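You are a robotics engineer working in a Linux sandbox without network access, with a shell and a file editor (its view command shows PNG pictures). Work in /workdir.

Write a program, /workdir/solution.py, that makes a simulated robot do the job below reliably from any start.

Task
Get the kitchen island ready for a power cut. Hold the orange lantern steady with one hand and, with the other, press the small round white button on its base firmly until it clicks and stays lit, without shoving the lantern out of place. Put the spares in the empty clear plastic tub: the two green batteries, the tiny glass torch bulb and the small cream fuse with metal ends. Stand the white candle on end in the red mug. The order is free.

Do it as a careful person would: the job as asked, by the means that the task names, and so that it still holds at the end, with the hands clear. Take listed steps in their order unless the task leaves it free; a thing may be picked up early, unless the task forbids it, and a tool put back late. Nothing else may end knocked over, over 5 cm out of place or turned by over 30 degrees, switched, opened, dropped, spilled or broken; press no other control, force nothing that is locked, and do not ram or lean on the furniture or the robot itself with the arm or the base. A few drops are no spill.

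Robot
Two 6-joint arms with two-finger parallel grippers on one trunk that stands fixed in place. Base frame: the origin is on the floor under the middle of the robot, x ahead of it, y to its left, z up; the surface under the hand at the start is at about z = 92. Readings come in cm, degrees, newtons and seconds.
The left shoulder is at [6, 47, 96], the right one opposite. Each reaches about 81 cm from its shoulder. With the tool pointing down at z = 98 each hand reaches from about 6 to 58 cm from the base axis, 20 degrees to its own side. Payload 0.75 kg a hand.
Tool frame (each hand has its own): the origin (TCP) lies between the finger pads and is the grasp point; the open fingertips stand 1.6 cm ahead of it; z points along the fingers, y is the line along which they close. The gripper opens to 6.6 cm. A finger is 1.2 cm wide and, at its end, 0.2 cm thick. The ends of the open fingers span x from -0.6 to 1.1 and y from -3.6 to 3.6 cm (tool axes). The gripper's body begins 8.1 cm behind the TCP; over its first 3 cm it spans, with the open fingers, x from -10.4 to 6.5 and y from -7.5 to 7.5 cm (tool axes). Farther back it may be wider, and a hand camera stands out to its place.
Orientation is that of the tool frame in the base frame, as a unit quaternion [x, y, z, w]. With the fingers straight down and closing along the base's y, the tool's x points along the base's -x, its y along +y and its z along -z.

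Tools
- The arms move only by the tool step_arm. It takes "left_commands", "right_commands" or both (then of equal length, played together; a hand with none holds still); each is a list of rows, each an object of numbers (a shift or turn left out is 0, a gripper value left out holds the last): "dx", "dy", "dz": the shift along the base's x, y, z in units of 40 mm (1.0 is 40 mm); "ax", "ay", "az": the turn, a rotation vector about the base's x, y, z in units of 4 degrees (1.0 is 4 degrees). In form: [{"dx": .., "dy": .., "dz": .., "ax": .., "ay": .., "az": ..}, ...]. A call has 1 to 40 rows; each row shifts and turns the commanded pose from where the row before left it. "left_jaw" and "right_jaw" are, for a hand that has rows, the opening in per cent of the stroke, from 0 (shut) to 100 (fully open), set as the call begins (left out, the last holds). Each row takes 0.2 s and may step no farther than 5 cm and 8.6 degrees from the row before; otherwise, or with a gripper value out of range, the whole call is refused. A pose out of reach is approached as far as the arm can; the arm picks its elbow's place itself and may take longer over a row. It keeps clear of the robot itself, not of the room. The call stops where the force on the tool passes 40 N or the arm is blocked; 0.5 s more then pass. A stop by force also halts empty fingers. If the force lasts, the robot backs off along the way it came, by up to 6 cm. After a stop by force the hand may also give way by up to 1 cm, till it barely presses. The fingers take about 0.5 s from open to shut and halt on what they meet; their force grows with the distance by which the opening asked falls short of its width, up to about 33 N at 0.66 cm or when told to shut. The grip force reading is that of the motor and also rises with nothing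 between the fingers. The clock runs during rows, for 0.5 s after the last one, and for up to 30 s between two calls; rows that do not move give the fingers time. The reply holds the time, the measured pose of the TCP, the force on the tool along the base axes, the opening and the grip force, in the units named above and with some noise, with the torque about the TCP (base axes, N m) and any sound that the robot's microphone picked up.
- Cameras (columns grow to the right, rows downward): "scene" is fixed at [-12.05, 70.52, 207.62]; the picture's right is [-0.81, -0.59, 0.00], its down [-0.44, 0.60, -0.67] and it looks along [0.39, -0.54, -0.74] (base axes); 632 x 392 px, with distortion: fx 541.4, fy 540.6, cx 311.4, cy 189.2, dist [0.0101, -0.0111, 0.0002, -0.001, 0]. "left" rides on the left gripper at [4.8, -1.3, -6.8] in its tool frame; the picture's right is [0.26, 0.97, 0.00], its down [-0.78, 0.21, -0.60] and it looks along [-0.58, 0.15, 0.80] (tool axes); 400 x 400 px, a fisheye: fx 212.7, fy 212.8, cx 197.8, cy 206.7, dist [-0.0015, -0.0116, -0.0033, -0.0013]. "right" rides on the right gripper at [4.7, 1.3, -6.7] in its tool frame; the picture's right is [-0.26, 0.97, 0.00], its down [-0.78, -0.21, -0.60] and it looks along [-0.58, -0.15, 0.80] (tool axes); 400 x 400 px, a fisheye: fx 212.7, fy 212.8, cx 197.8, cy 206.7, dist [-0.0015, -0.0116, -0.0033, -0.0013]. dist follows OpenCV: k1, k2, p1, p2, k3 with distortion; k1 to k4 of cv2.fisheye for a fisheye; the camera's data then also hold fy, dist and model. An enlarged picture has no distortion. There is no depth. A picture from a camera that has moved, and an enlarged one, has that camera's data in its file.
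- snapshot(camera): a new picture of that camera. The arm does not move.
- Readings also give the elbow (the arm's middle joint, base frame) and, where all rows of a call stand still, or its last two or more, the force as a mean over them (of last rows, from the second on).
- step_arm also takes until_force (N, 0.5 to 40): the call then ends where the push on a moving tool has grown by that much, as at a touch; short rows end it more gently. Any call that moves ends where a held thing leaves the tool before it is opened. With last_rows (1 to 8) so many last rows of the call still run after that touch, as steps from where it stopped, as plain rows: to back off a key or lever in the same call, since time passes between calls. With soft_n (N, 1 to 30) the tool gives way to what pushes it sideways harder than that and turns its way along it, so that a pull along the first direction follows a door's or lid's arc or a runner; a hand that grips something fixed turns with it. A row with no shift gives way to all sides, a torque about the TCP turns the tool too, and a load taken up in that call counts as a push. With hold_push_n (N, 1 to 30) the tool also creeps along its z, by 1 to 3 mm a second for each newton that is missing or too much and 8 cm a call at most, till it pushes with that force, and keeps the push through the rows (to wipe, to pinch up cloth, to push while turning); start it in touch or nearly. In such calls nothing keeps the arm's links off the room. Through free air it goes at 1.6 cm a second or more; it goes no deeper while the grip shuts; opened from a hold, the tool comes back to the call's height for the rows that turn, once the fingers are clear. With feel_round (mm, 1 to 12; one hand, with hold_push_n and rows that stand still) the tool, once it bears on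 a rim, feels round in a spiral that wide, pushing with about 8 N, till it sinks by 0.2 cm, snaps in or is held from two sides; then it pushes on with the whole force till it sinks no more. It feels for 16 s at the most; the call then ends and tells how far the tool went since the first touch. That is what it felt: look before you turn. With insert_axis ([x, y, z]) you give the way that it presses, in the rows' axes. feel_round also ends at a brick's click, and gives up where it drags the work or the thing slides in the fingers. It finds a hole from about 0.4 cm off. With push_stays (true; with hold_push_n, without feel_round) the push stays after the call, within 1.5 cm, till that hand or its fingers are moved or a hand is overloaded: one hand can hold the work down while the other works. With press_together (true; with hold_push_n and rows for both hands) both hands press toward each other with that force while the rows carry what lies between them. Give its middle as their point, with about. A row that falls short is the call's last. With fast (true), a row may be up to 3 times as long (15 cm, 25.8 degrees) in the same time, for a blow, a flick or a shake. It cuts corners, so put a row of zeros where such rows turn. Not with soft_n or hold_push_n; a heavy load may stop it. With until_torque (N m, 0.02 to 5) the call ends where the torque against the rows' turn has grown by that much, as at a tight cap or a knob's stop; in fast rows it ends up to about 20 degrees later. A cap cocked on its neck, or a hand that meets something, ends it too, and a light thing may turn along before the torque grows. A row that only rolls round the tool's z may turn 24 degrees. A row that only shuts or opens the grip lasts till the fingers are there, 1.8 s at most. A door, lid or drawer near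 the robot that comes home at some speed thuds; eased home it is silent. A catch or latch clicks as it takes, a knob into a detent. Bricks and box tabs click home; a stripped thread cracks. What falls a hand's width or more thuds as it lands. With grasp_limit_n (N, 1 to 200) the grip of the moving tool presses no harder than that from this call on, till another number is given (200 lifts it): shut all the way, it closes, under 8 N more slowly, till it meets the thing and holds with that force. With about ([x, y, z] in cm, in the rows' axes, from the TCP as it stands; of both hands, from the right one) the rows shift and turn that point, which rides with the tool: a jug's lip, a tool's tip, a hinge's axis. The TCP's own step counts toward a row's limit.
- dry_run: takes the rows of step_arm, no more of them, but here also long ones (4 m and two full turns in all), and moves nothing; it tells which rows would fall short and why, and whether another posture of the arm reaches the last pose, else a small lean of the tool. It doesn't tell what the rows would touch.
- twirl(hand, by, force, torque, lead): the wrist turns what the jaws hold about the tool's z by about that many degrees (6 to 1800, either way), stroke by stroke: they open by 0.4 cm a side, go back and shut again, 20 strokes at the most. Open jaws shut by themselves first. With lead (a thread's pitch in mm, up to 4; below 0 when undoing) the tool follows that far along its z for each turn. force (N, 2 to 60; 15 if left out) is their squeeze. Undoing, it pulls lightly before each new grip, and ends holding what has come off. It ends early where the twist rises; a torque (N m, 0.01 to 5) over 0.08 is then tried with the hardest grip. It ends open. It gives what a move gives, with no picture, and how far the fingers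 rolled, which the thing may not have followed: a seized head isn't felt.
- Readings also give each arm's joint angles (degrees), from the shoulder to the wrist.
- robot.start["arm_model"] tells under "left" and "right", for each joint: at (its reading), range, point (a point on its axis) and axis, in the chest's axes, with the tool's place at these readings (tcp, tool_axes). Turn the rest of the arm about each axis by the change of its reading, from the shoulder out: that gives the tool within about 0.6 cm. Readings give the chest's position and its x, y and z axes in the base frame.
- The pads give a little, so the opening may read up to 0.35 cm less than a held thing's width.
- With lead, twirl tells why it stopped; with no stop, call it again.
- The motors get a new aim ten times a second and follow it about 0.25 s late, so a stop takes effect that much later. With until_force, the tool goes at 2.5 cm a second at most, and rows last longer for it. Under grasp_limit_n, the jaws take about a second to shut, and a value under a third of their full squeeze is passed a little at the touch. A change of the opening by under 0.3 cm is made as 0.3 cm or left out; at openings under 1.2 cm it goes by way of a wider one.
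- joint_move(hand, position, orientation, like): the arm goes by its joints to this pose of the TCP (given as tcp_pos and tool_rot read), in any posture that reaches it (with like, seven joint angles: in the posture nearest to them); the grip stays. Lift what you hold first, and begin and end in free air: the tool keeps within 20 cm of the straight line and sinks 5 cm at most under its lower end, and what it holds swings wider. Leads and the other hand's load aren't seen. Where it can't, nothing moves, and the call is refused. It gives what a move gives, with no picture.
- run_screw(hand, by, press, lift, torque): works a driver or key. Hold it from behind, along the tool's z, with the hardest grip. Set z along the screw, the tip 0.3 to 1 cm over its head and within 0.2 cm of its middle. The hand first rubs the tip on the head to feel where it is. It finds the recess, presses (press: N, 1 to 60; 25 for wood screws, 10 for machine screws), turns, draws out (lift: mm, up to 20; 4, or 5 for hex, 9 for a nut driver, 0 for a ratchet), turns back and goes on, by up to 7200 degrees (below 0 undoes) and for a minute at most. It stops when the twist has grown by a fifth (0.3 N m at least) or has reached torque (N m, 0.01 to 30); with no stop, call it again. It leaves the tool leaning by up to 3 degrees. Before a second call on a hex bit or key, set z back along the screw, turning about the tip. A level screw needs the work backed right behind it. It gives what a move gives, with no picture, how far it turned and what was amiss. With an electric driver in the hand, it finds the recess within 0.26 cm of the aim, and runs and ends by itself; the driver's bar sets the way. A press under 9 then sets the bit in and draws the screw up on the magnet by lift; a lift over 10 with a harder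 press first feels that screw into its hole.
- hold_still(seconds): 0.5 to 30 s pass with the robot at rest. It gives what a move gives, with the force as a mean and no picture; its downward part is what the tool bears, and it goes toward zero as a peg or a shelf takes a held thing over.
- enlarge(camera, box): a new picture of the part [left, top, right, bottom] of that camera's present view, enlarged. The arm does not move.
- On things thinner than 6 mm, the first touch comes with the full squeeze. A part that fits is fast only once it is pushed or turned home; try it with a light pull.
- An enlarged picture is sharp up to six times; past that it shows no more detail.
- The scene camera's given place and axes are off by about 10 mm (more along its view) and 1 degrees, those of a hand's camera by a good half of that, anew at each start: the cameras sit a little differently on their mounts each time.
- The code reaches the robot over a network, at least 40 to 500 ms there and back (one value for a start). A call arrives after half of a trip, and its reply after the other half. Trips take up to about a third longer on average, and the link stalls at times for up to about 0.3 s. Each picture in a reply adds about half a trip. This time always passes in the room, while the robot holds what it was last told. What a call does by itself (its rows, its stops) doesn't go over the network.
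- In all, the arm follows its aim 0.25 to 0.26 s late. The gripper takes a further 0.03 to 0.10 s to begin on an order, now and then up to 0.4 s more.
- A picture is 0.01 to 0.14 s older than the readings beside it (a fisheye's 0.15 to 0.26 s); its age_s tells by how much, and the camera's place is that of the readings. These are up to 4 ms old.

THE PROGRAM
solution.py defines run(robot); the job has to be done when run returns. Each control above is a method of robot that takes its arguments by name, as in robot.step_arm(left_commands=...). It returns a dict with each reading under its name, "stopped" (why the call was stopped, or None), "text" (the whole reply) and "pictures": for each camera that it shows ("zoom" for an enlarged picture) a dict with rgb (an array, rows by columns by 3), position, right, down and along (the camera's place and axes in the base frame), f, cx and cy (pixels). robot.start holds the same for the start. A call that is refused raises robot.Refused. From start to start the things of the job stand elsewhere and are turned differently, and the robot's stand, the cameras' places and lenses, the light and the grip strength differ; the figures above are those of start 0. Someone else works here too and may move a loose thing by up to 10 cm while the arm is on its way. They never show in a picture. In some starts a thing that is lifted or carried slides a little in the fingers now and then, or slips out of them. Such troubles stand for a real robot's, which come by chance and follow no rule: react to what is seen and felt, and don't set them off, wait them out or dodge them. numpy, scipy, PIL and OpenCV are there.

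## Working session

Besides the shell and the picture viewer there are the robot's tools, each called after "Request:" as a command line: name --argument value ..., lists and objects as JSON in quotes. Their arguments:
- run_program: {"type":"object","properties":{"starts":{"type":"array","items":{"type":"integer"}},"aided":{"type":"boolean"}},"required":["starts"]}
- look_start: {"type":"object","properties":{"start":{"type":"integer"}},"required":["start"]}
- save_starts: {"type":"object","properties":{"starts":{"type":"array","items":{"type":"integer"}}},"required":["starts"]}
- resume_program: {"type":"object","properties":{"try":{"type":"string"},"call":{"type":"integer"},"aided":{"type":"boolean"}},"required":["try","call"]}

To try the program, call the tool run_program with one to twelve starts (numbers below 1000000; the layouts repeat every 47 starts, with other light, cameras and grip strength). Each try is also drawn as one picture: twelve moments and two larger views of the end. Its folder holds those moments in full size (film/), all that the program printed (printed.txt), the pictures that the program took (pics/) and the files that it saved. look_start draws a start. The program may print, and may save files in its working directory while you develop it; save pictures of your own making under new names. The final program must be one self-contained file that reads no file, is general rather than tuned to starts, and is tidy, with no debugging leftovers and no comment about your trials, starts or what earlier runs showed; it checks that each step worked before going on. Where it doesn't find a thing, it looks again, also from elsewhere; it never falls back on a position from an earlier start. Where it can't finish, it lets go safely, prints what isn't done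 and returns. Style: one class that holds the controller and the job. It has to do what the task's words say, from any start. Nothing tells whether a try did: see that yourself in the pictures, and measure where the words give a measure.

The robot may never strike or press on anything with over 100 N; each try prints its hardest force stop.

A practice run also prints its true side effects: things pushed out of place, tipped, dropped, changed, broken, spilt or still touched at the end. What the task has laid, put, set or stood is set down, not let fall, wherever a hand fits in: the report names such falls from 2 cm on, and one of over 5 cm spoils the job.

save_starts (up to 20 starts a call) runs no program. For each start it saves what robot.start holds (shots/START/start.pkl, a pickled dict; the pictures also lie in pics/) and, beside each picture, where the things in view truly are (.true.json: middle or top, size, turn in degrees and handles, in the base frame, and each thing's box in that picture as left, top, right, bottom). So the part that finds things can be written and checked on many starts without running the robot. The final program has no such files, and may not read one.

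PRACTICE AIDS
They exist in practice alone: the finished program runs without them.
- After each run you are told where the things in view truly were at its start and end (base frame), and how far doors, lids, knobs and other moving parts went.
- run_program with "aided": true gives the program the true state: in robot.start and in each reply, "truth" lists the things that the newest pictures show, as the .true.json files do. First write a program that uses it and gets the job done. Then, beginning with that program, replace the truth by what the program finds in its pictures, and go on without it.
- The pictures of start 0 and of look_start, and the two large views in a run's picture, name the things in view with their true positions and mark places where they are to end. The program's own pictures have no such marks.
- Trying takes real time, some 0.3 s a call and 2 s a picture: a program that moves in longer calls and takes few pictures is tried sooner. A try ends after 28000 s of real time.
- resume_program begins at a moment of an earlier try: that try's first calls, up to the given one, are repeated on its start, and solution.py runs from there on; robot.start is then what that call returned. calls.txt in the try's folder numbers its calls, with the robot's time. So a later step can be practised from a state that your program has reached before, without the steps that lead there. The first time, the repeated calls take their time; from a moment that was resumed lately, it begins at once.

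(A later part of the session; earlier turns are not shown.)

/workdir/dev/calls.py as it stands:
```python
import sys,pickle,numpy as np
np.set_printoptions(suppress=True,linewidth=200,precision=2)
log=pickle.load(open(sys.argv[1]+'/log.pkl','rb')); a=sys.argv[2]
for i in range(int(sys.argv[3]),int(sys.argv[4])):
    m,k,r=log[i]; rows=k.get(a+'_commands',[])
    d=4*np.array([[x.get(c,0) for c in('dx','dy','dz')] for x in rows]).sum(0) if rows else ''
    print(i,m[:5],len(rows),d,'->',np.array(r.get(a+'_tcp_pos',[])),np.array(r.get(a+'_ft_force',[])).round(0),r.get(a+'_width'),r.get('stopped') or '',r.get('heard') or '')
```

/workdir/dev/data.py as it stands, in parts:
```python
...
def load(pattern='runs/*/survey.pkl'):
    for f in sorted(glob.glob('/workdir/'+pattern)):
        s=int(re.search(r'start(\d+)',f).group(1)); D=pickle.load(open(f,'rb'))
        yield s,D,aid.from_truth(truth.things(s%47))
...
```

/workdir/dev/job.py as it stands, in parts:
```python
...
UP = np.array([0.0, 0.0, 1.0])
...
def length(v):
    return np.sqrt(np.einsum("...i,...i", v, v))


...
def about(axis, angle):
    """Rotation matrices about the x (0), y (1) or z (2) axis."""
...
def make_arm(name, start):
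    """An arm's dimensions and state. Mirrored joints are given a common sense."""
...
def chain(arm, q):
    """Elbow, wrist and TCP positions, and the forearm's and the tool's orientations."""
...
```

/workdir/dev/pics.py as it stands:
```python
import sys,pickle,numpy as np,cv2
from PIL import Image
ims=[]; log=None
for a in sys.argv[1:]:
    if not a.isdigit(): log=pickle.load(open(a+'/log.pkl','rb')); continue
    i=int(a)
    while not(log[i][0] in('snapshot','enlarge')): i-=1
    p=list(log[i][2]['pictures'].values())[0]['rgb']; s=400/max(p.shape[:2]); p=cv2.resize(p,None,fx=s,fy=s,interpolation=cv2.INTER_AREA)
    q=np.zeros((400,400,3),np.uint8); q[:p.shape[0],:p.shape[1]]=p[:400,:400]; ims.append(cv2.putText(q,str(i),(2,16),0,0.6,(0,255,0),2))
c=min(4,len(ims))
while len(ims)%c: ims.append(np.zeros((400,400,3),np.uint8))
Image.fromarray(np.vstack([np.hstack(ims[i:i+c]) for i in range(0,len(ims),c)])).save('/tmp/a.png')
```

```bash
cd /workdir; python3 dev/calls.py runs/015_start4 right 41 50; python3 dev/calls.py runs/015_start4 right 72 77; for s in 33 14; do echo == $s; tail -n +10 runs/015_start$s/log.txt | grep -v "recover\|release\|grip \|plan_press none" | cut -c1-170 | head -64; done;  python3 dev/pics.py runs/015_start1 36 38 46 87 runs/015_start4 37 40 49 76
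```

```text
41 step_ 5 [ 2.44 -1.05 -1.76] -> [ 47.11 -20.27 118.19] [13. 20.  8.] 3.79  
42 step_ 2 [ 0.2  -0.34  0.29] -> [ 47.36 -20.62 118.31] [12. 20.  8.] 3.79  
43 step_ 3 [0. 0. 0.] -> [ 47.4  -20.73 118.52] [13. 18.  9.] 0.75  
44 step_ 5 [-0.09 -0.52  1.79] -> [ 47.41 -20.69 118.54] [ 8. 12. -7.] 0.75  
45 snaps 0  -> [] [] None  
46 step_ 5 [ 0.1   0.82 -0.07] -> [ 47.07 -20.64 119.92] [-13. -21. -26.] 0.75  
47 step_ 2 [ 0.21 -0.03  0.6 ] -> [ 47.23 -20.5  120.26] [-13. -22. -26.] 0.75  
48 step_ 40 [-0.51 -0.57  1.43] -> [ 47.67 -19.93 118.6 ] [-12. -19. -14.] 0.73 stopped in row 5 (right hand): the force on the tool passed its limit at 40 N (the readings are from after the stop); the commanded pose is now the measured one 
49 hold_ 0  -> [ 47.66 -19.92 118.6 ] [-11. -17. -14.] 0.73  
72 step_ 5 [-0.14 -0.48  1.7 ] -> [ 47.28 -19.97 118.59] [  3.   7. -10.] 0.92  
73 snaps 0  -> [] [] None  
74 step_ 4 [0.21 0.62 0.03] -> [ 47.17 -20.01 119.96] [-15. -23. -24.] 0.94  
75 step_ 40 [-0.6  -0.35  1.83] -> [ 47.47 -19.52 118.97] [-13. -20. -14.] 0.92 stopped in row 4 (right hand): the force on the tool passed its limit at 40 N (the readings are from after the stop); the commanded pose is now the measured one 
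76 hold_ 0  -> [ 47.48 -19.51 118.97] [-11. -17. -11.] 0.92  
== 33
  30     59s light_lantern
  31     59s  confirm lantern(56.5,-4.4,0.0,-174) -> lantern(56.5,-4.5,0.0,-174) 0.53 UNREG err(0.2,-0.2,0) z13.4 t0
  31     59s  plan_press left 10.0 push [ 0.79 -0.19  0.58] q [-33.  32.  69. -24.  44. -97.] hold z [-0.8  -0.49 -0.35] q [41. 24. 58. -6. 29. 67.]
  31     59s  pressing_pose lantern(56.5,-4.5,0.0,-174) -> lantern(56.5,-4.5,0.0,-174)
  32     59s  confirm lantern(56.5,-4.5,0.0,-174) -> lantern(56.5,-4.5,0.0,-176) 0.53 UNREG err(0.2,-0.2,-2) z13.4 t0
  32     59s  plan_press left 9.5 push [ 0.84 -0.03  0.54] q [ -35.   31.   71.  -17.   40. -110.] hold z [-0.72 -0.62 -0.3 ] q [38. 23. 62. 17. 23. 53.]
  33     63s  jaw left 0 -> 0.0 F 17.5 tip [27.61 46.64 27.51] z [ 0.35 -0.   -0.94] q [ -2. -33.  92.   1. 100.  -1.]
  34     64s   jaw right 3.8 -> 3.8 F 0.1 tip [ 26.06 -48.38  28.9 ] z [ 0.32 -0.01 -0.95] q [ -5. -33.  89.   1. 105.  -4.]
  36     69s   confirm lantern(56.5,-4.5,0.0,-176) -> lantern(56.1,-4.5,-0.2,-173) 0.36 UNREG err(-0.2,-0.2,1) z13.4 t0
  38     71s   confirm lantern(56.1,-4.5,-0.2,-173) -> lantern(56.1,-4.7,-0.2,-173) 0.35 UNREG err(-0.2,-0.4,1) z13.4 t0
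  40     74s   jaw right 0 -> 0.97 F 24.2 tip [56.88 -3.64 25.61] z [ 0.64  0.7  -0.3 ] q [37. 22. 63. 25. 25. 45.]
  44     81s  bear [ -0.  -0. -12.] moved [ 0.01 -0.03 -0.  ] F [-5.2 -2.8 14.9] [([56.3, -4.3, 105.4], -174.0, 0), -0.0]
Setback: the button does not show.
  47     83s  before set down [([56.3, -4.3, 105.4], -174.0, 0), -0.0] 0.97
  49     85s  bear [0. 0. 0.] moved [0.   0.03 0.01] F [ -6.6  -6.4 -11.4] [([56.3, -4.3, 105.4], -174.0, 0), -0.0]
  50     86s   jaw right 3.8 -> 3.78 F 0.0 tip [56.89 -3.65 25.97] z [ 0.64  0.71 -0.3 ] q [37. 22. 62. 25. 26. 45.]
  53     89s  set_lantern_down [([56.3, -4.3, 105.4], -174.0, 0), -0.0]
  56     98s light_lantern
  57     98s  confirm lantern(55.9,-4.8,0.0,-173) -> lantern(56.5,-4.5,0.0,-173) 0.52 UNREG err(0.2,-0.2,1) z13.4 t0
  57     98s  plan_press left 8.8 push [ 0.84 -0.16  0.53] q [ -35.   31.   69.  -15.   45. -108.] hold z [-0.96 -0.06 -0.27] q [  51.   31.   51.  -59.   47. -104.]
  57     98s  pressing_pose lantern(56.5,-4.5,0.0,-173) -> lantern(56.5,-4.5,0.0,-173)
  58     98s  confirm lantern(56.5,-4.5,0.0,-173) -> lantern(56.5,-4.5,0.0,-174) 0.53 UNREG err(0.2,-0.2,-0) z13.4 t0
  58     98s  plan_press left 9.3 push [0.88 0.   0.47] q [ -37.   30.   71.   -6.   41. -123.] hold z [-0.77 -0.53 -0.35] q [40. 24. 58. -0. 29. 63.]
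  59    102s  jaw left 0 -> 0.0 F 17.9 tip [26.88 46.98 27.06] z [ 0.35 -0.   -0.94] q [ -0. -35.  94.   0. 100.   0.]
  61    106s   confirm lantern(56.5,-4.5,0.0,-174) -> lantern(56.0,-4.5,-0.2,-175) 0.45 UNREG err(-0.3,-0.2,-1) z13.4 t0
  63    108s   confirm lantern(56.0,-4.5,-0.2,-175) -> lantern(56.2,-4.6,-0.2,-174) 0.37 UNREG err(-0.1,-0.3,0) z13.4 t0
  65    112s   jaw right 0 -> 0.97 F 24.1 tip [57.07 -3.75 25.55] z [ 0.71  0.6  -0.36] q [40. 23. 59.  0. 28. 63.]
  69    118s  bear [ -0.  -0. -12.] moved [-0.01 -0.05 -0.  ] F [-1.2 -1.6 18.2] [([56.3, -4.3, 105.4], -174.0, 0), -0.0]
Setback: the button does not show.
  72    120s  before set down [([56.3, -4.3, 105.4], -174.0, 0), -0.0] 0.97
  74    122s  bear [0. 0. 0.] moved [-0.01  0.03  0.01] F [-10.6 -11.6 -16.9] [([56.3, -4.3, 105.4], -174.0, 0), -0.0]
  75    124s   jaw right 3.8 -> 3.78 F 0.1 tip [56.94 -3.63 26.  ] z [ 0.71  0.61 -0.35] q [40. 23. 59.  0. 29. 62.]
  78    127s  set_lantern_down [([56.3, -4.3, 105.4], -174.0, 0), -0.0]
  81    136s light_lantern
  82    136s  confirm lantern(56.1,-4.9,0.0,-174) -> lantern(56.5,-4.6,0.0,-173) 0.53 UNREG err(0.2,-0.3,1) z13.4 t0
  82    136s  plan_press left 8.3 push [ 0.84 -0.15  0.52] q [ -37.   28.   77.   -6.   31. -111.] hold z [-0.74 -0.61 -0.3 ] q [37. 23. 61. 20. 25. 49.]
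  82    136s  pressing_pose lantern(56.5,-4.6,0.0,-173) -> lantern(56.5,-4.6,0.0,-173)
  83    136s  confirm lantern(56.5,-4.6,0.0,-173) -> lantern(56.5,-4.6,0.0,-174) 0.52 UNREG err(0.2,-0.3,0) z13.4 t0
  83    136s  plan_press left 8.5 push [ 0.83 -0.18  0.53] q [ -38.   27.   79.   -5.   29. -108.] hold z [-0.96 -0.09 -0.26] q [ 51.  30.  52. -59.  45.  81.]
  84    140s  jaw left 0 -> 0.0 F 17.7 tip [27.05 47.05 26.97] z [ 0.34 -0.01 -0.94] q [  1. -34.  94.  -0. 100.   1.]
  86    145s   confirm lantern(56.5,-4.6,0.0,-174) -> lantern(56.5,-4.6,0.0,-174) 0.32 UNREG err(0.2,-0.3,0) z13.4 t0
Setback: the lantern does not show where it was.
  89    152s restore_lantern
  93    160s  detect lantern ('lantern(56.6,-4.5,0.0,-174)', 0.54, 'err(0.3,-0.2,-0) z13.4 t0')
  94    160s  confirm lantern(56.6,-4.5,0.0,-174) -> lantern(56.5,-4.5,0.0,-178) 0.52 UNREG err(0.2,-0.2,-4) z13.4 t0
real time 363 cpu 30
== 14
  28     65s light_lantern
  29     65s  confirm lantern(58.0,-26.4,0.0,177) -> lantern(58.1,-26.4,0.0,177) 0.65 UNREG err(0.1,0.3,1) z13.4 t0
  29     65s  pressing_pose lantern(58.1,-26.4,0.0,177) -> lantern(42.8,-25.9,0.0,206)
  30     65s  confirm lantern(58.1,-26.4,0.0,177) -> lantern(58.1,-26.4,0.0,177) 0.66 UNREG err(0.1,0.3,1) z13.4 t0
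  30     65s  plan_stroke right 16/16 lift 2 cost 0.9
  31     72s   jaw right 3.8 -> 3.8 F 0.1 tip [ 27.55 -46.52  27.92] z [ 0.35  0.01 -0.94] q [  1. -33.  91.   0. 101.   2.]
  33     76s   confirm lantern(58.1,-26.4,0.0,177) -> lantern(57.8,-26.6,-0.3,175) 0.33 UNREG err(-0.2,0.1,-1) z13.4 t0
  35     78s   confirm lantern(57.8,-26.6,-0.3,175) -> lantern(57.8,-26.6,-0.3,175) 0.27 UNREG err(-0.2,0.1,-1) z13.4 t0
Setback: the lantern does not show where it was.
  39     85s light_lantern
  40     85s  detect lantern None
  40     85s  detect lantern None
  47     93s  detect lantern ('lantern(58.0,-26.3,0.0,178)', 0.7, 'err(0.0,0.4,2) z13.4 t0')
  48     93s  confirm lantern(58.0,-26.3,0.0,178) -> lantern(58.1,-26.4,0.0,177) 0.66 UNREG err(0.1,0.3,1) z13.4 t0
  48     93s  pressing_pose lantern(58.1,-26.4,0.0,177) -> lantern(42.4,-24.3,0.0,206)
  49     93s  confirm lantern(58.1,-26.4,0.0,177) -> lantern(58.1,-26.4,0.0,177) 0.66 UNREG err(0.1,0.3,1) z13.4 t0
  49     93s  plan_stroke right 16/16 lift 2 cost 0.8
  51    102s   confirm lantern(58.1,-26.4,0.0,177) -> lantern(57.9,-26.7,-0.3,174) 0.33 UNREG err(-0.1,0.0,-2) z13.4 t0
  53    104s   confirm lantern(57.9,-26.7,-0.3,174) -> lantern(57.9,-26.7,-0.3,174) 0.26 UNREG err(-0.1,0.0,-2) z13.4 t0
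  55    108s   jaw right 0 -> 0.97 F 32.7 tip [ 59.18 -26.87  25.26] z [ 0.94 -0.1  -0.32] q [ 34.   7.  84. -64.  43.  70.]
  57    110s  bear [0.  0.  5.8] moved [0.08 0.03 0.06] F [ -4.3  -1.  -16.7] [([58.1, -26.6, 105.4], 175.0, 0), -0.0]
  62    118s  before set down [([43.5, -23.7, 106.7], -157.0, 6), -0.0] 0.95
  65    122s  bear [0. 0. 0.] moved [-0.04 -0.07  0.01] F [6.5 4.4 1.9] [([43.4, -23.7, 105.9], -157.0, 6), -0.0]
  66    124s   jaw right 3.8 -> 3.76 F 0.1 tip [ 43.32 -24.09  25.97] z [ 0.88  0.37 -0.3 ] q [ 39. -23. 116. -46.  22.  49.]
  69    127s  set_lantern_down [([45.2, -22.6, 105.4], -154.0, 0), -0.0]
  71    130s  confirm lantern(42.4,-24.4,0.0,-157) -> lantern(42.4,-24.4,0.0,-157) 0.10 UNREG err(-2.8,-1.8,-3) z13.4 t0
  71    130s  plan_press left 3.2 push [ 0.06 -0.49  0.87] q [ -70.   37.   79.  104.   27. -153.] hold z [-0.81  0.   -0.58] q [ 37. -17. 100. -17.  45.  21.]
  72    135s  jaw left 0 -> 0.0 F 26.1 tip [25.96 41.61 26.68] z [ 0.35 -0.09 -0.93] q [-16. -36.  95.   0. 100.  -0.]
  74    138s   confirm lantern(42.4,-24.4,0.0,-157) -> lantern(42.4,-24.4,0.0,-157) 0.31 UNREG err(-2.8,-1.8,-3) z13.4 t0
  76    140s   confirm lantern(42.4,-24.4,0.0,-157) -> lantern(42.4,-24.4,0.0,-157) 0.35 UNREG err(-2.8,-1.8,-3) z13.4 t0
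  78    144s   jaw right 0 -> 0.97 F 33.1 tip [ 43.36 -23.72  25.43] z [ 0.75  0.33 -0.58] q [ 37. -17. 100. -16.  44.  20.]
  82    154s  bear [ -0.  -0. -12.] moved [-0.04  0.   -0.01] F [ 1.9  4.7 24.4] [([45.3, -22.7, 105.4], -156.0, 0), -0.0]
Setback: the button does not show.
  85    156s  before set down [([45.3, -22.7, 105.4], -156.0, 0), -0.0] 0.97
  87    158s  bear [0. 0. 0.] moved [-0.06  0.01  0.03] F [ -0.4  -1.5 -12.7] [([45.3, -22.7, 105.4], -156.0, 0), -0.0]
  88    160s   jaw right 3.8 -> 3.78 F 0.1 tip [ 43.31 -23.77  25.46] z [ 0.75  0.31 -0.58] q [ 38. -17. 100. -18.  45.  21.]
  91    164s  set_lantern_down [([45.3, -22.7, 105.4], -156.0, 0), -0.0]
  94    177s  detect lantern ('lantern(45.3,-22.2,0.0,-154)', 0.54, 'err(0.0,0.5,2) z13.4 t0')
  94    177s light_lantern
  95    177s  confirm lantern(45.3,-22.2,0.0,-154) -> lantern(45.3,-22.1,0.0,-154) 0.65 UNREG err(-0.0,0.6,2) z13.4 t0
  95    177s  pressing_pose lantern(45.3,-22.1,0.0,-154) -> lantern(43.6,-23.9,0.0,232)
  96    177s  confirm lantern(45.3,-22.1,0.0,-154) -> lantern(45.3,-22.2,0.0,-154) 0.66 UNREG err(-0.0,0.5,2) z13.4 t0
  96    177s  plan_stroke right 5/5 lift 2 cost 0.8
  98    183s   confirm lantern(45.3,-22.2,0.0,-154) -> lantern(45.0,-22.8,-0.3,-156) 0.37 UNREG err(-0.3,-0.1,-0) z13.4 t0
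 100    186s   confirm lantern(45.0,-22.8,-0.3,-156) -> lantern(45.3,-22.9,-0.3,-158) 0.33 UNREG err(-0.0,-0.2,-2) z13.4 t0
 104    192s   jaw right 0 -> 0.97 F 33.0 tip [ 46.35 -22.48  25.28] z [ 0.82  0.32 -0.47] q [ 38. -14. 102. -27.  33.  31.]
 106    193s  bear [0.  0.  5.8] moved [ 0.06 -0.06  0.11] F [ -0.1  -0.8 -14.9] [([45.7, -22.7, 105.5], -158.0, 1), -0.0]
 112    204s  before set down [([44.2, -23.8, 106.5], -132.0, 4), -0.0] 0.95
 115    208s  bear [0. 0. 0.] moved [-0.01  0.01 -0.01] F [11.3  3.4 11.6] [([44.1, -23.9, 105.8], -132.0, 4), -0.0]
 116    210s   jaw right 3.8 -> 3.76 F 0.1 tip [ 44.12 -23.87  25.82] z [ 0.6   0.66 -0.45] q [ 20. -17. 105.  41.  40. -48.]
 119    214s  set_lantern_down [([45.3, -22.7, 105.4], -131.0, 0), -0.0]
 121    217s  confirm lantern(43.7,-24.4,0.0,-132) -> lantern(43.7,-24.4,0.0,-132) 0.58 UNREG err(-1.6,-1.7,-1) z13.4 t0
 121    217s  plan_press left 3.8 push [0.39 0.23 0.89] q [-71.  38.  73.  74.  18.  46.] hold z [-0.88 -0.01 -0.48] q [ 19. -16. 104.  40.  41. 134.]
 122    221s  jaw left 0 -> 0.0 F 25.7 tip [26.35 41.71 27.21] z [ 0.35 -0.08 -0.93] q [-14. -35.  94.  -1. 100.   1.]
 124    226s   confirm lantern(43.7,-24.4,0.0,-132) -> lantern(45.4,-22.9,-0.3,-132) 0.45 UNREG err(0.1,-0.2,-1) z13.4 t0
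 127    230s   confirm lantern(45.4,-22.9,-0.3,-132) -> lantern(45.5,-22.8,-0.3,-133) 0.44 UNREG err(0.2,-0.1,-2) z13.4 t0
 129    234s   jaw right 0 -> 0.95 F 33.3 tip [ 46.26 -21.85  25.14] z [ 0.58  0.66 -0.48] q [ 22. -12. 101.  39.  39. 136.]
 133    243s  bear [ -0.  -0. -12.] moved [-0.06 -0.05 -0.02] F [-1.1 -1.1 16.3] [([45.3, -22.7, 105.4], -131.0, 0), -0.0]
Setback: the button does not show.
 136    245s  before set down [([45.3, -22.7, 105.4], -131.0, 0), -0.0] 0.95
 138    247s  bear [0. 0. 0.] moved [-0.03  0.03  0.02] F [ 2.8 -0.9 -5.5] [([45.3, -22.7, 105.4], -131.0, 0), -0.0]
 139    249s   jaw right 3.8 -> 3.76 F 0.2 tip [ 46.15 -21.79  25.29] z [ 0.57  0.67 -0.47] q [ 21. -12. 101.  41.  40. 135.]
 142    252s  set_lantern_down [([45.3, -22.7, 105.4], -131.0, 0), -0.0]
 145    265s restore_lantern
```

View /tmp/a.png

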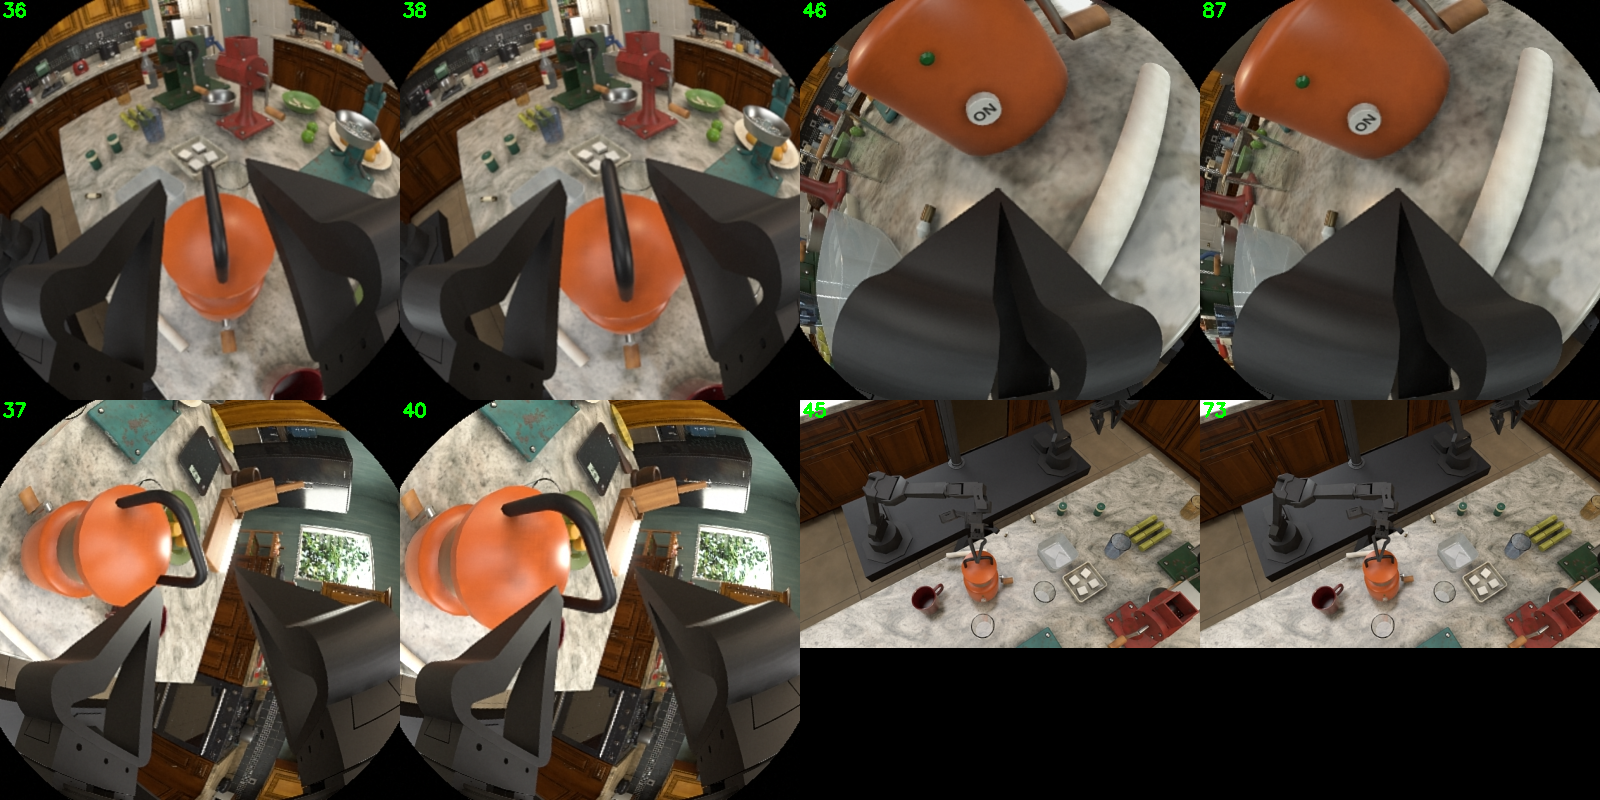

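```bash
cd /workdir; cat > /tmp/fr.py <<'E'
import sys,pickle; sys.path.insert(0,'/workdir/dev')
from job import *
np.set_printoptions(precision=2,suppress=True,linewidth=200)
def torques(arm,q,F,T):
    elbow,wrist,tcp,fore,tool=chain(arm,q); ac=about(2,q[0])[:,1]
    ax=np.array([UP,ac,ac,fore[:,2],fore[:,1],tool[:,2]]); lev=tcp-np.array([arm.shoulder,arm.shoulder,elbow,wrist,wrist,wrist])
    return np.cross(ax,lev)@F/100+ax@T
def show(run,name,a,b):
    log=pickle.load(open(run+'/log.pkl','rb')); arm=make_arm(name,log[0][2]); print(run,arm.links,arm.crook)
    for i in range(a,b):
        m,k,r=log[i]
        if name+'_tcp_pos' not in r: continue
        q=np.array(r[name+'_joint angles'])[arm.joints]*arm.sense; R=Rotation.from_quat(r[name+'_tool_rot']).as_matrix()
        print(i,len(k.get(name+'_commands',[])),'z',r[name+'_tcp_pos'][2],'up in tool',np.degrees(np.arcsin(R[2])).round(1),'q',q,'tau',-torques(arm,q,np.array(r[name+'_ft_force']),np.array(r[name+'_ft_torque'])),'|F|',length(np.array(r[name+'_ft_force'])).round())
if __name__=='__main__':
    show('runs/015_start14','right',54,67); show('runs/015_start14','right',103,117); show('runs/015_start4','right',40,49); show('runs/015_start4','right',139,152)
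E
python3 /tmp/fr.py
```

```text
runs/015_start14 [30.59 29.99 19.97] 11.226284717144685
54 5 z 118.28 up in tool [-71.6  -0.5 -18.4] q [ 34.1   7.   83.8 -63.6  43.2  70.1] tau [-0.36  2.68  1.97  0.36 -0.01 -0.11] |F| 5.0
55 3 z 118.24 up in tool [-71.6  -0.5 -18.4] q [ 34.1   7.1  83.8 -63.5  43.2  70.1] tau [-0.22  1.57 -0.78 -0.06 -0.95  0.15] |F| 9.0
56 5 z 118.3 up in tool [-71.6  -0.1 -18.4] q [ 33.9   7.1  83.8 -63.2  42.7  70.1] tau [-0.06 -8.34 -7.93 -1.96 -1.78  0.15] |F| 17.0
58 4 z 120.05 up in tool [-71.6   0.1 -18.4] q [ 34.1   7.   80.5 -60.2  44.5  66.2] tau [  1.63 -10.46 -10.39  -2.44  -2.61   0.14] |F| 24.0
59 2 z 120.45 up in tool [-72.    0.3 -18. ] q [ 34.2   7.   80.  -60.4  44.6  66.2] tau [ 1.58 -9.94 -9.89 -2.72 -2.52 -0.16] |F| 23.0
60 18 z 120.09 up in tool [-71.8  -0.4 -18.2] q [ 38.9 -22.5 111.9 -40.5  25.2  42.7] tau [-1.19 -6.56 -1.05 -0.2   0.68  0.09] |F| 19.0
61 2 z 119.56 up in tool [-72.   -0.1 -18. ] q [ 39.1 -23.  113.4 -40.9  23.6  43.4] tau [-0.57 -6.52 -1.11 -0.25  0.5  -0.03] |F| 19.0
63 5 z 118.8 up in tool [-72.7  -0.1 -17.3] q [ 39.1 -23.3 115.5 -45.4  21.9  48.1] tau [-0.17 -4.13  1.11 -0.08  0.71 -0.13] |F| 17.0
64 5 z 118.81 up in tool [-72.8  -0.  -17.2] q [ 39.2 -23.3 115.6 -46.   22.   48.7] tau [-0.21 -0.69  1.77  0.29  1.03  0.07] |F| 8.0
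66 3 z 118.87 up in tool [-72.9  -0.2 -17.1] q [ 39.2 -23.4 115.6 -46.5  22.   49. ] tau [ 0.03  0.84  1.42  0.05  0.37 -0.09] |F| 3.0
runs/015_start14 [30.59 29.99 19.97] 11.226284717144685
103 2 z 118.45 up in tool [-62.3  -0.  -27.7] q [ 37.8 -13.9 101.6 -26.7  33.9  30.4] tau [-1.57  0.26  4.83  0.27  2.61  0.07] |F| 17.0
104 3 z 118.44 up in tool [-62.5   0.1 -27.5] q [ 37.7 -14.  101.9 -26.7  33.5  30.4] tau [-0.66  0.02  4.49  0.34  2.3   0.04] |F| 16.0
105 5 z 118.55 up in tool [-62.9   0.4 -27.1] q [ 37.7 -14.  101.9 -27.2  33.3  31.2] tau [ 0.53 -7.13 -7.52 -0.84 -2.9  -0.13] |F| 15.0
107 3 z 120.1 up in tool [-62.   -0.2 -28. ] q [ 37.9 -13.9  98.3 -23.9  37.1  27. ] tau [  0.77  -7.09 -12.22  -1.02  -5.11   0.04] |F| 29.0
108 2 z 120.59 up in tool [-62.4  -0.2 -27.6] q [ 37.7 -13.6  97.3 -24.4  37.5  27.3] tau [  0.46  -6.74 -11.56  -1.16  -4.85  -0.04] |F| 28.0
109 26 z 120.05 up in tool [-61.8  -0.7 -28.2] q [ 20.1 -15.6  99.9  36.   42.6 -42.4] tau [-1.47 -6.07 -8.66  1.22 -3.17  0.03] |F| 20.0
110 2 z 119.33 up in tool [-61.5  -0.4 -28.5] q [ 20.  -16.1 101.5  37.3  42.6 -44. ] tau [ 0.88 -5.17  0.66  0.22  1.69  0.08] |F| 19.0
111 2 z 119.71 up in tool [-62.3  -0.4 -27.7] q [ 19.8 -16.7 101.9  38.1  42.2 -44.5] tau [ 1.55 -6.07 -0.21  0.38  1.65 -0.02] |F| 20.0
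113 5 z 118.97 up in tool [-63.2  -0.8 -26.8] q [ 19.6 -17.5 104.5  40.4  40.1 -47.3] tau [ 0.75 -4.25  1.03  0.23  1.46  0.16] |F| 17.0
114 5 z 118.96 up in tool [-63.5  -0.7 -26.5] q [ 19.5 -17.5 104.7  40.9  40.  -47.7] tau [ 0.98  1.9   5.87 -0.66  2.51  0.15] |F| 17.0
116 3 z 118.97 up in tool [-63.5  -0.7 -26.5] q [ 19.5 -17.5 104.7  40.9  40.  -47.8] tau [ 0.14 -0.61 -1.08  0.17 -0.44 -0.06] |F| 2.0
runs/015_start4 [30.59 30.   19.98] 11.2283369596311
41 5 z 118.19 up in tool [ -1.4  61.9 -28. ] q [ 54.   18.1  62.5 -61.7  91.  168.2] tau [-4.29 -1.58  3.37  0.76  4.44  0.04] |F| 25.0
42 2 z 118.31 up in tool [ -1.8  62.6 -27.3] q [ 53.7  17.9  63.  -62.4  90.6 168.1] tau [-4.52 -1.5   3.44  0.52  4.41 -0.03] |F| 25.0
43 3 z 118.52 up in tool [ -1.7  63.2 -26.7] q [ 53.7  17.6  63.4 -62.9  90.3 168.1] tau [-3.77 -1.39  3.41  0.9   4.37  0.11] |F| 24.0
44 5 z 118.54 up in tool [ -1.7  63.2 -26.7] q [ 53.7  17.5  63.5 -63.   90.1 167.9] tau [-2.67 -6.76 -1.71 -1.41  2.45  0.12] |F| 17.0
46 5 z 119.92 up in tool [ -2.4  61.8 -28. ] q [ 53.8  18.4  58.6 -61.8  92.8 164.1] tau [ 4.95 -5.72 -8.44 -2.98 -5.55  0.09] |F| 36.0
47 2 z 120.26 up in tool [ -1.7  62.3 -27.7] q [ 53.8  19.1  57.2 -62.3  93.1 164.1] tau [ 5.19 -5.65 -8.28 -3.32 -5.61  0.19] |F| 36.0
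48 40 z 118.6 up in tool [ -3.5  62.1 -27.7] q [ 53.7  18.2  61.8 -61.7  89.2 164.3] tau [ 4.33 -1.34 -5.09 -1.7  -4.48 -0.05] |F| 26.0
runs/015_start4 [30.59 30.   19.98] 11.2283369596311
139 4 z 117.87 up in tool [ 67.7   0.1 -22.3] q [ 9.6 -0.5 91.6 65.7 64.1 99.9] tau [ 0.38  2.64  2.54 -0.85  0.08  0.06] |F| 7.0
140 3 z 117.81 up in tool [ 67.8   0.  -22.2] q [ 9.6 -0.4 91.7 65.9 64.  99.8] tau [ 0.31  2.58  2.37 -0.85  0.11 -0.01] |F| 7.0
141 5 z 117.84 up in tool [ 67.7   0.2 -22.3] q [ 9.6 -0.4 91.6 65.8 64.  99.8] tau [ 0.93 -6.45 -4.23  1.73  0.34 -0.15] |F| 13.0
143 4 z 119.17 up in tool [ 66.1  -0.  -23.9] q [  9.9  -0.4  88.1  62.4  65.6 104.4] tau [-0.18 -8.38 -8.52  3.49 -1.52  0.01] |F| 22.0
144 2 z 120.17 up in tool [ 67.5   0.1 -22.5] q [  9.9  -0.5  87.1  63.6  66.  104.5] tau [-1.55 -7.7  -8.5   3.74 -1.99  0.14] |F| 22.0
145 5 z 119.11 up in tool [ 67.3  -0.6 -22.7] q [ 14.   -0.5  89.   61.2  56.1 108.9] tau [ 3.54 -8.12 -1.02  0.99  3.07 -0.06] |F| 23.0
146 2 z 119.14 up in tool [ 68.   -0.2 -22. ] q [ 14.6  -1.8  91.   61.9  54.5 108.1] tau [ 4.1  -7.7  -0.01  1.09  3.56  0.11] |F| 25.0
148 5 z 118.05 up in tool [ 68.1  -0.1 -21.9] q [ 14.7  -2.   93.3  63.4  53.3 105.6] tau [ 3.21 -8.3  -0.64  1.19  3.24  0.17] |F| 25.0
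149 5 z 117.91 up in tool [ 68.   -0.1 -22. ] q [ 14.7  -2.   93.5  63.5  53.5 105.3] tau [ 1.02 -2.31 -0.05  0.17  0.84  0.04] |F| 7.0
151 3 z 117.92 up in tool [ 68.   -0.1 -22. ] q [ 14.7  -2.   93.5  63.5  53.5 105.4] tau [-0.3  -0.34 -0.92  0.31 -0.37  0.06] |F| 3.0
```

```bash
cd /workdir; wc -l src/*.py dev/*.py; cat solution.py; cat dev/build.sh; cat dev/edit.py
```

```text
    41 src/00_head.py
   245 src/10_geom.py
   255 src/20_views.py
   111 src/30_things.py
   200 src/35_find.py
   265 src/40_ctrl.py
   208 src/50_see.py
   104 src/60_track.py
   160 src/70_carry.py
   185 src/80_lantern.py
    36 src/90_main.py
     4 src/99_run.py
    14 dev/aid.py
    30 dev/aims.py
    56 dev/ba0.py
    24 dev/ba1.py
    64 dev/base.py
     7 dev/calls.py
    26 dev/data.py
     4 dev/edit.py
    22 dev/evalfind.py
    54 dev/exp_lantern1.py
    27 dev/feas.py
    19 dev/grip.py
    39 dev/harness.py
  1814 dev/job.py
    15 dev/lant.py
    12 dev/lastpics.py
    12 dev/montage.py
    12 dev/pics.py
    12 dev/reach.py
    66 dev/reg0.py
    17 dev/rel.py
    22 dev/showsurvey.py
    19 dev/stiff.py
    16 dev/tab.py
    89 dev/trace_job.py
     9 dev/truth.py
  4315 total
import sys; sys.path.insert(0,'/workdir/dev')
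import trace_job, harness
def body(r):
    j=trace_job.Traced(r); j.attempt(j.survey); j.attempt(j.light_lantern,tries=3); j.attempt(j.restore_lantern,tries=3); j.attempt(j.recover); j.overview(j.known('lantern'))
def run(robot): harness.main(robot,body)
#!/bin/bash
cat /workdir/src/[0-9]*.py > /workdir/dev/job.py && python3 -m py_compile /workdir/dev/job.py
def sub(f,a,b,n=1):
    f='/workdir/src/'+f; s=open(f).read(); assert s.count(a)>=1,(f,a[:70]); open(f,'w').write(s.replace(a,b) if n==0 else s.replace(a,b,n))
def between(f,a,b,new):
    f='/workdir/src/'+f; s=open(f).read(); i=s.index(a); j=s.index(b,i+1) if b else len(s); open(f,'w').write(s[:i]+new+s[j:])
```

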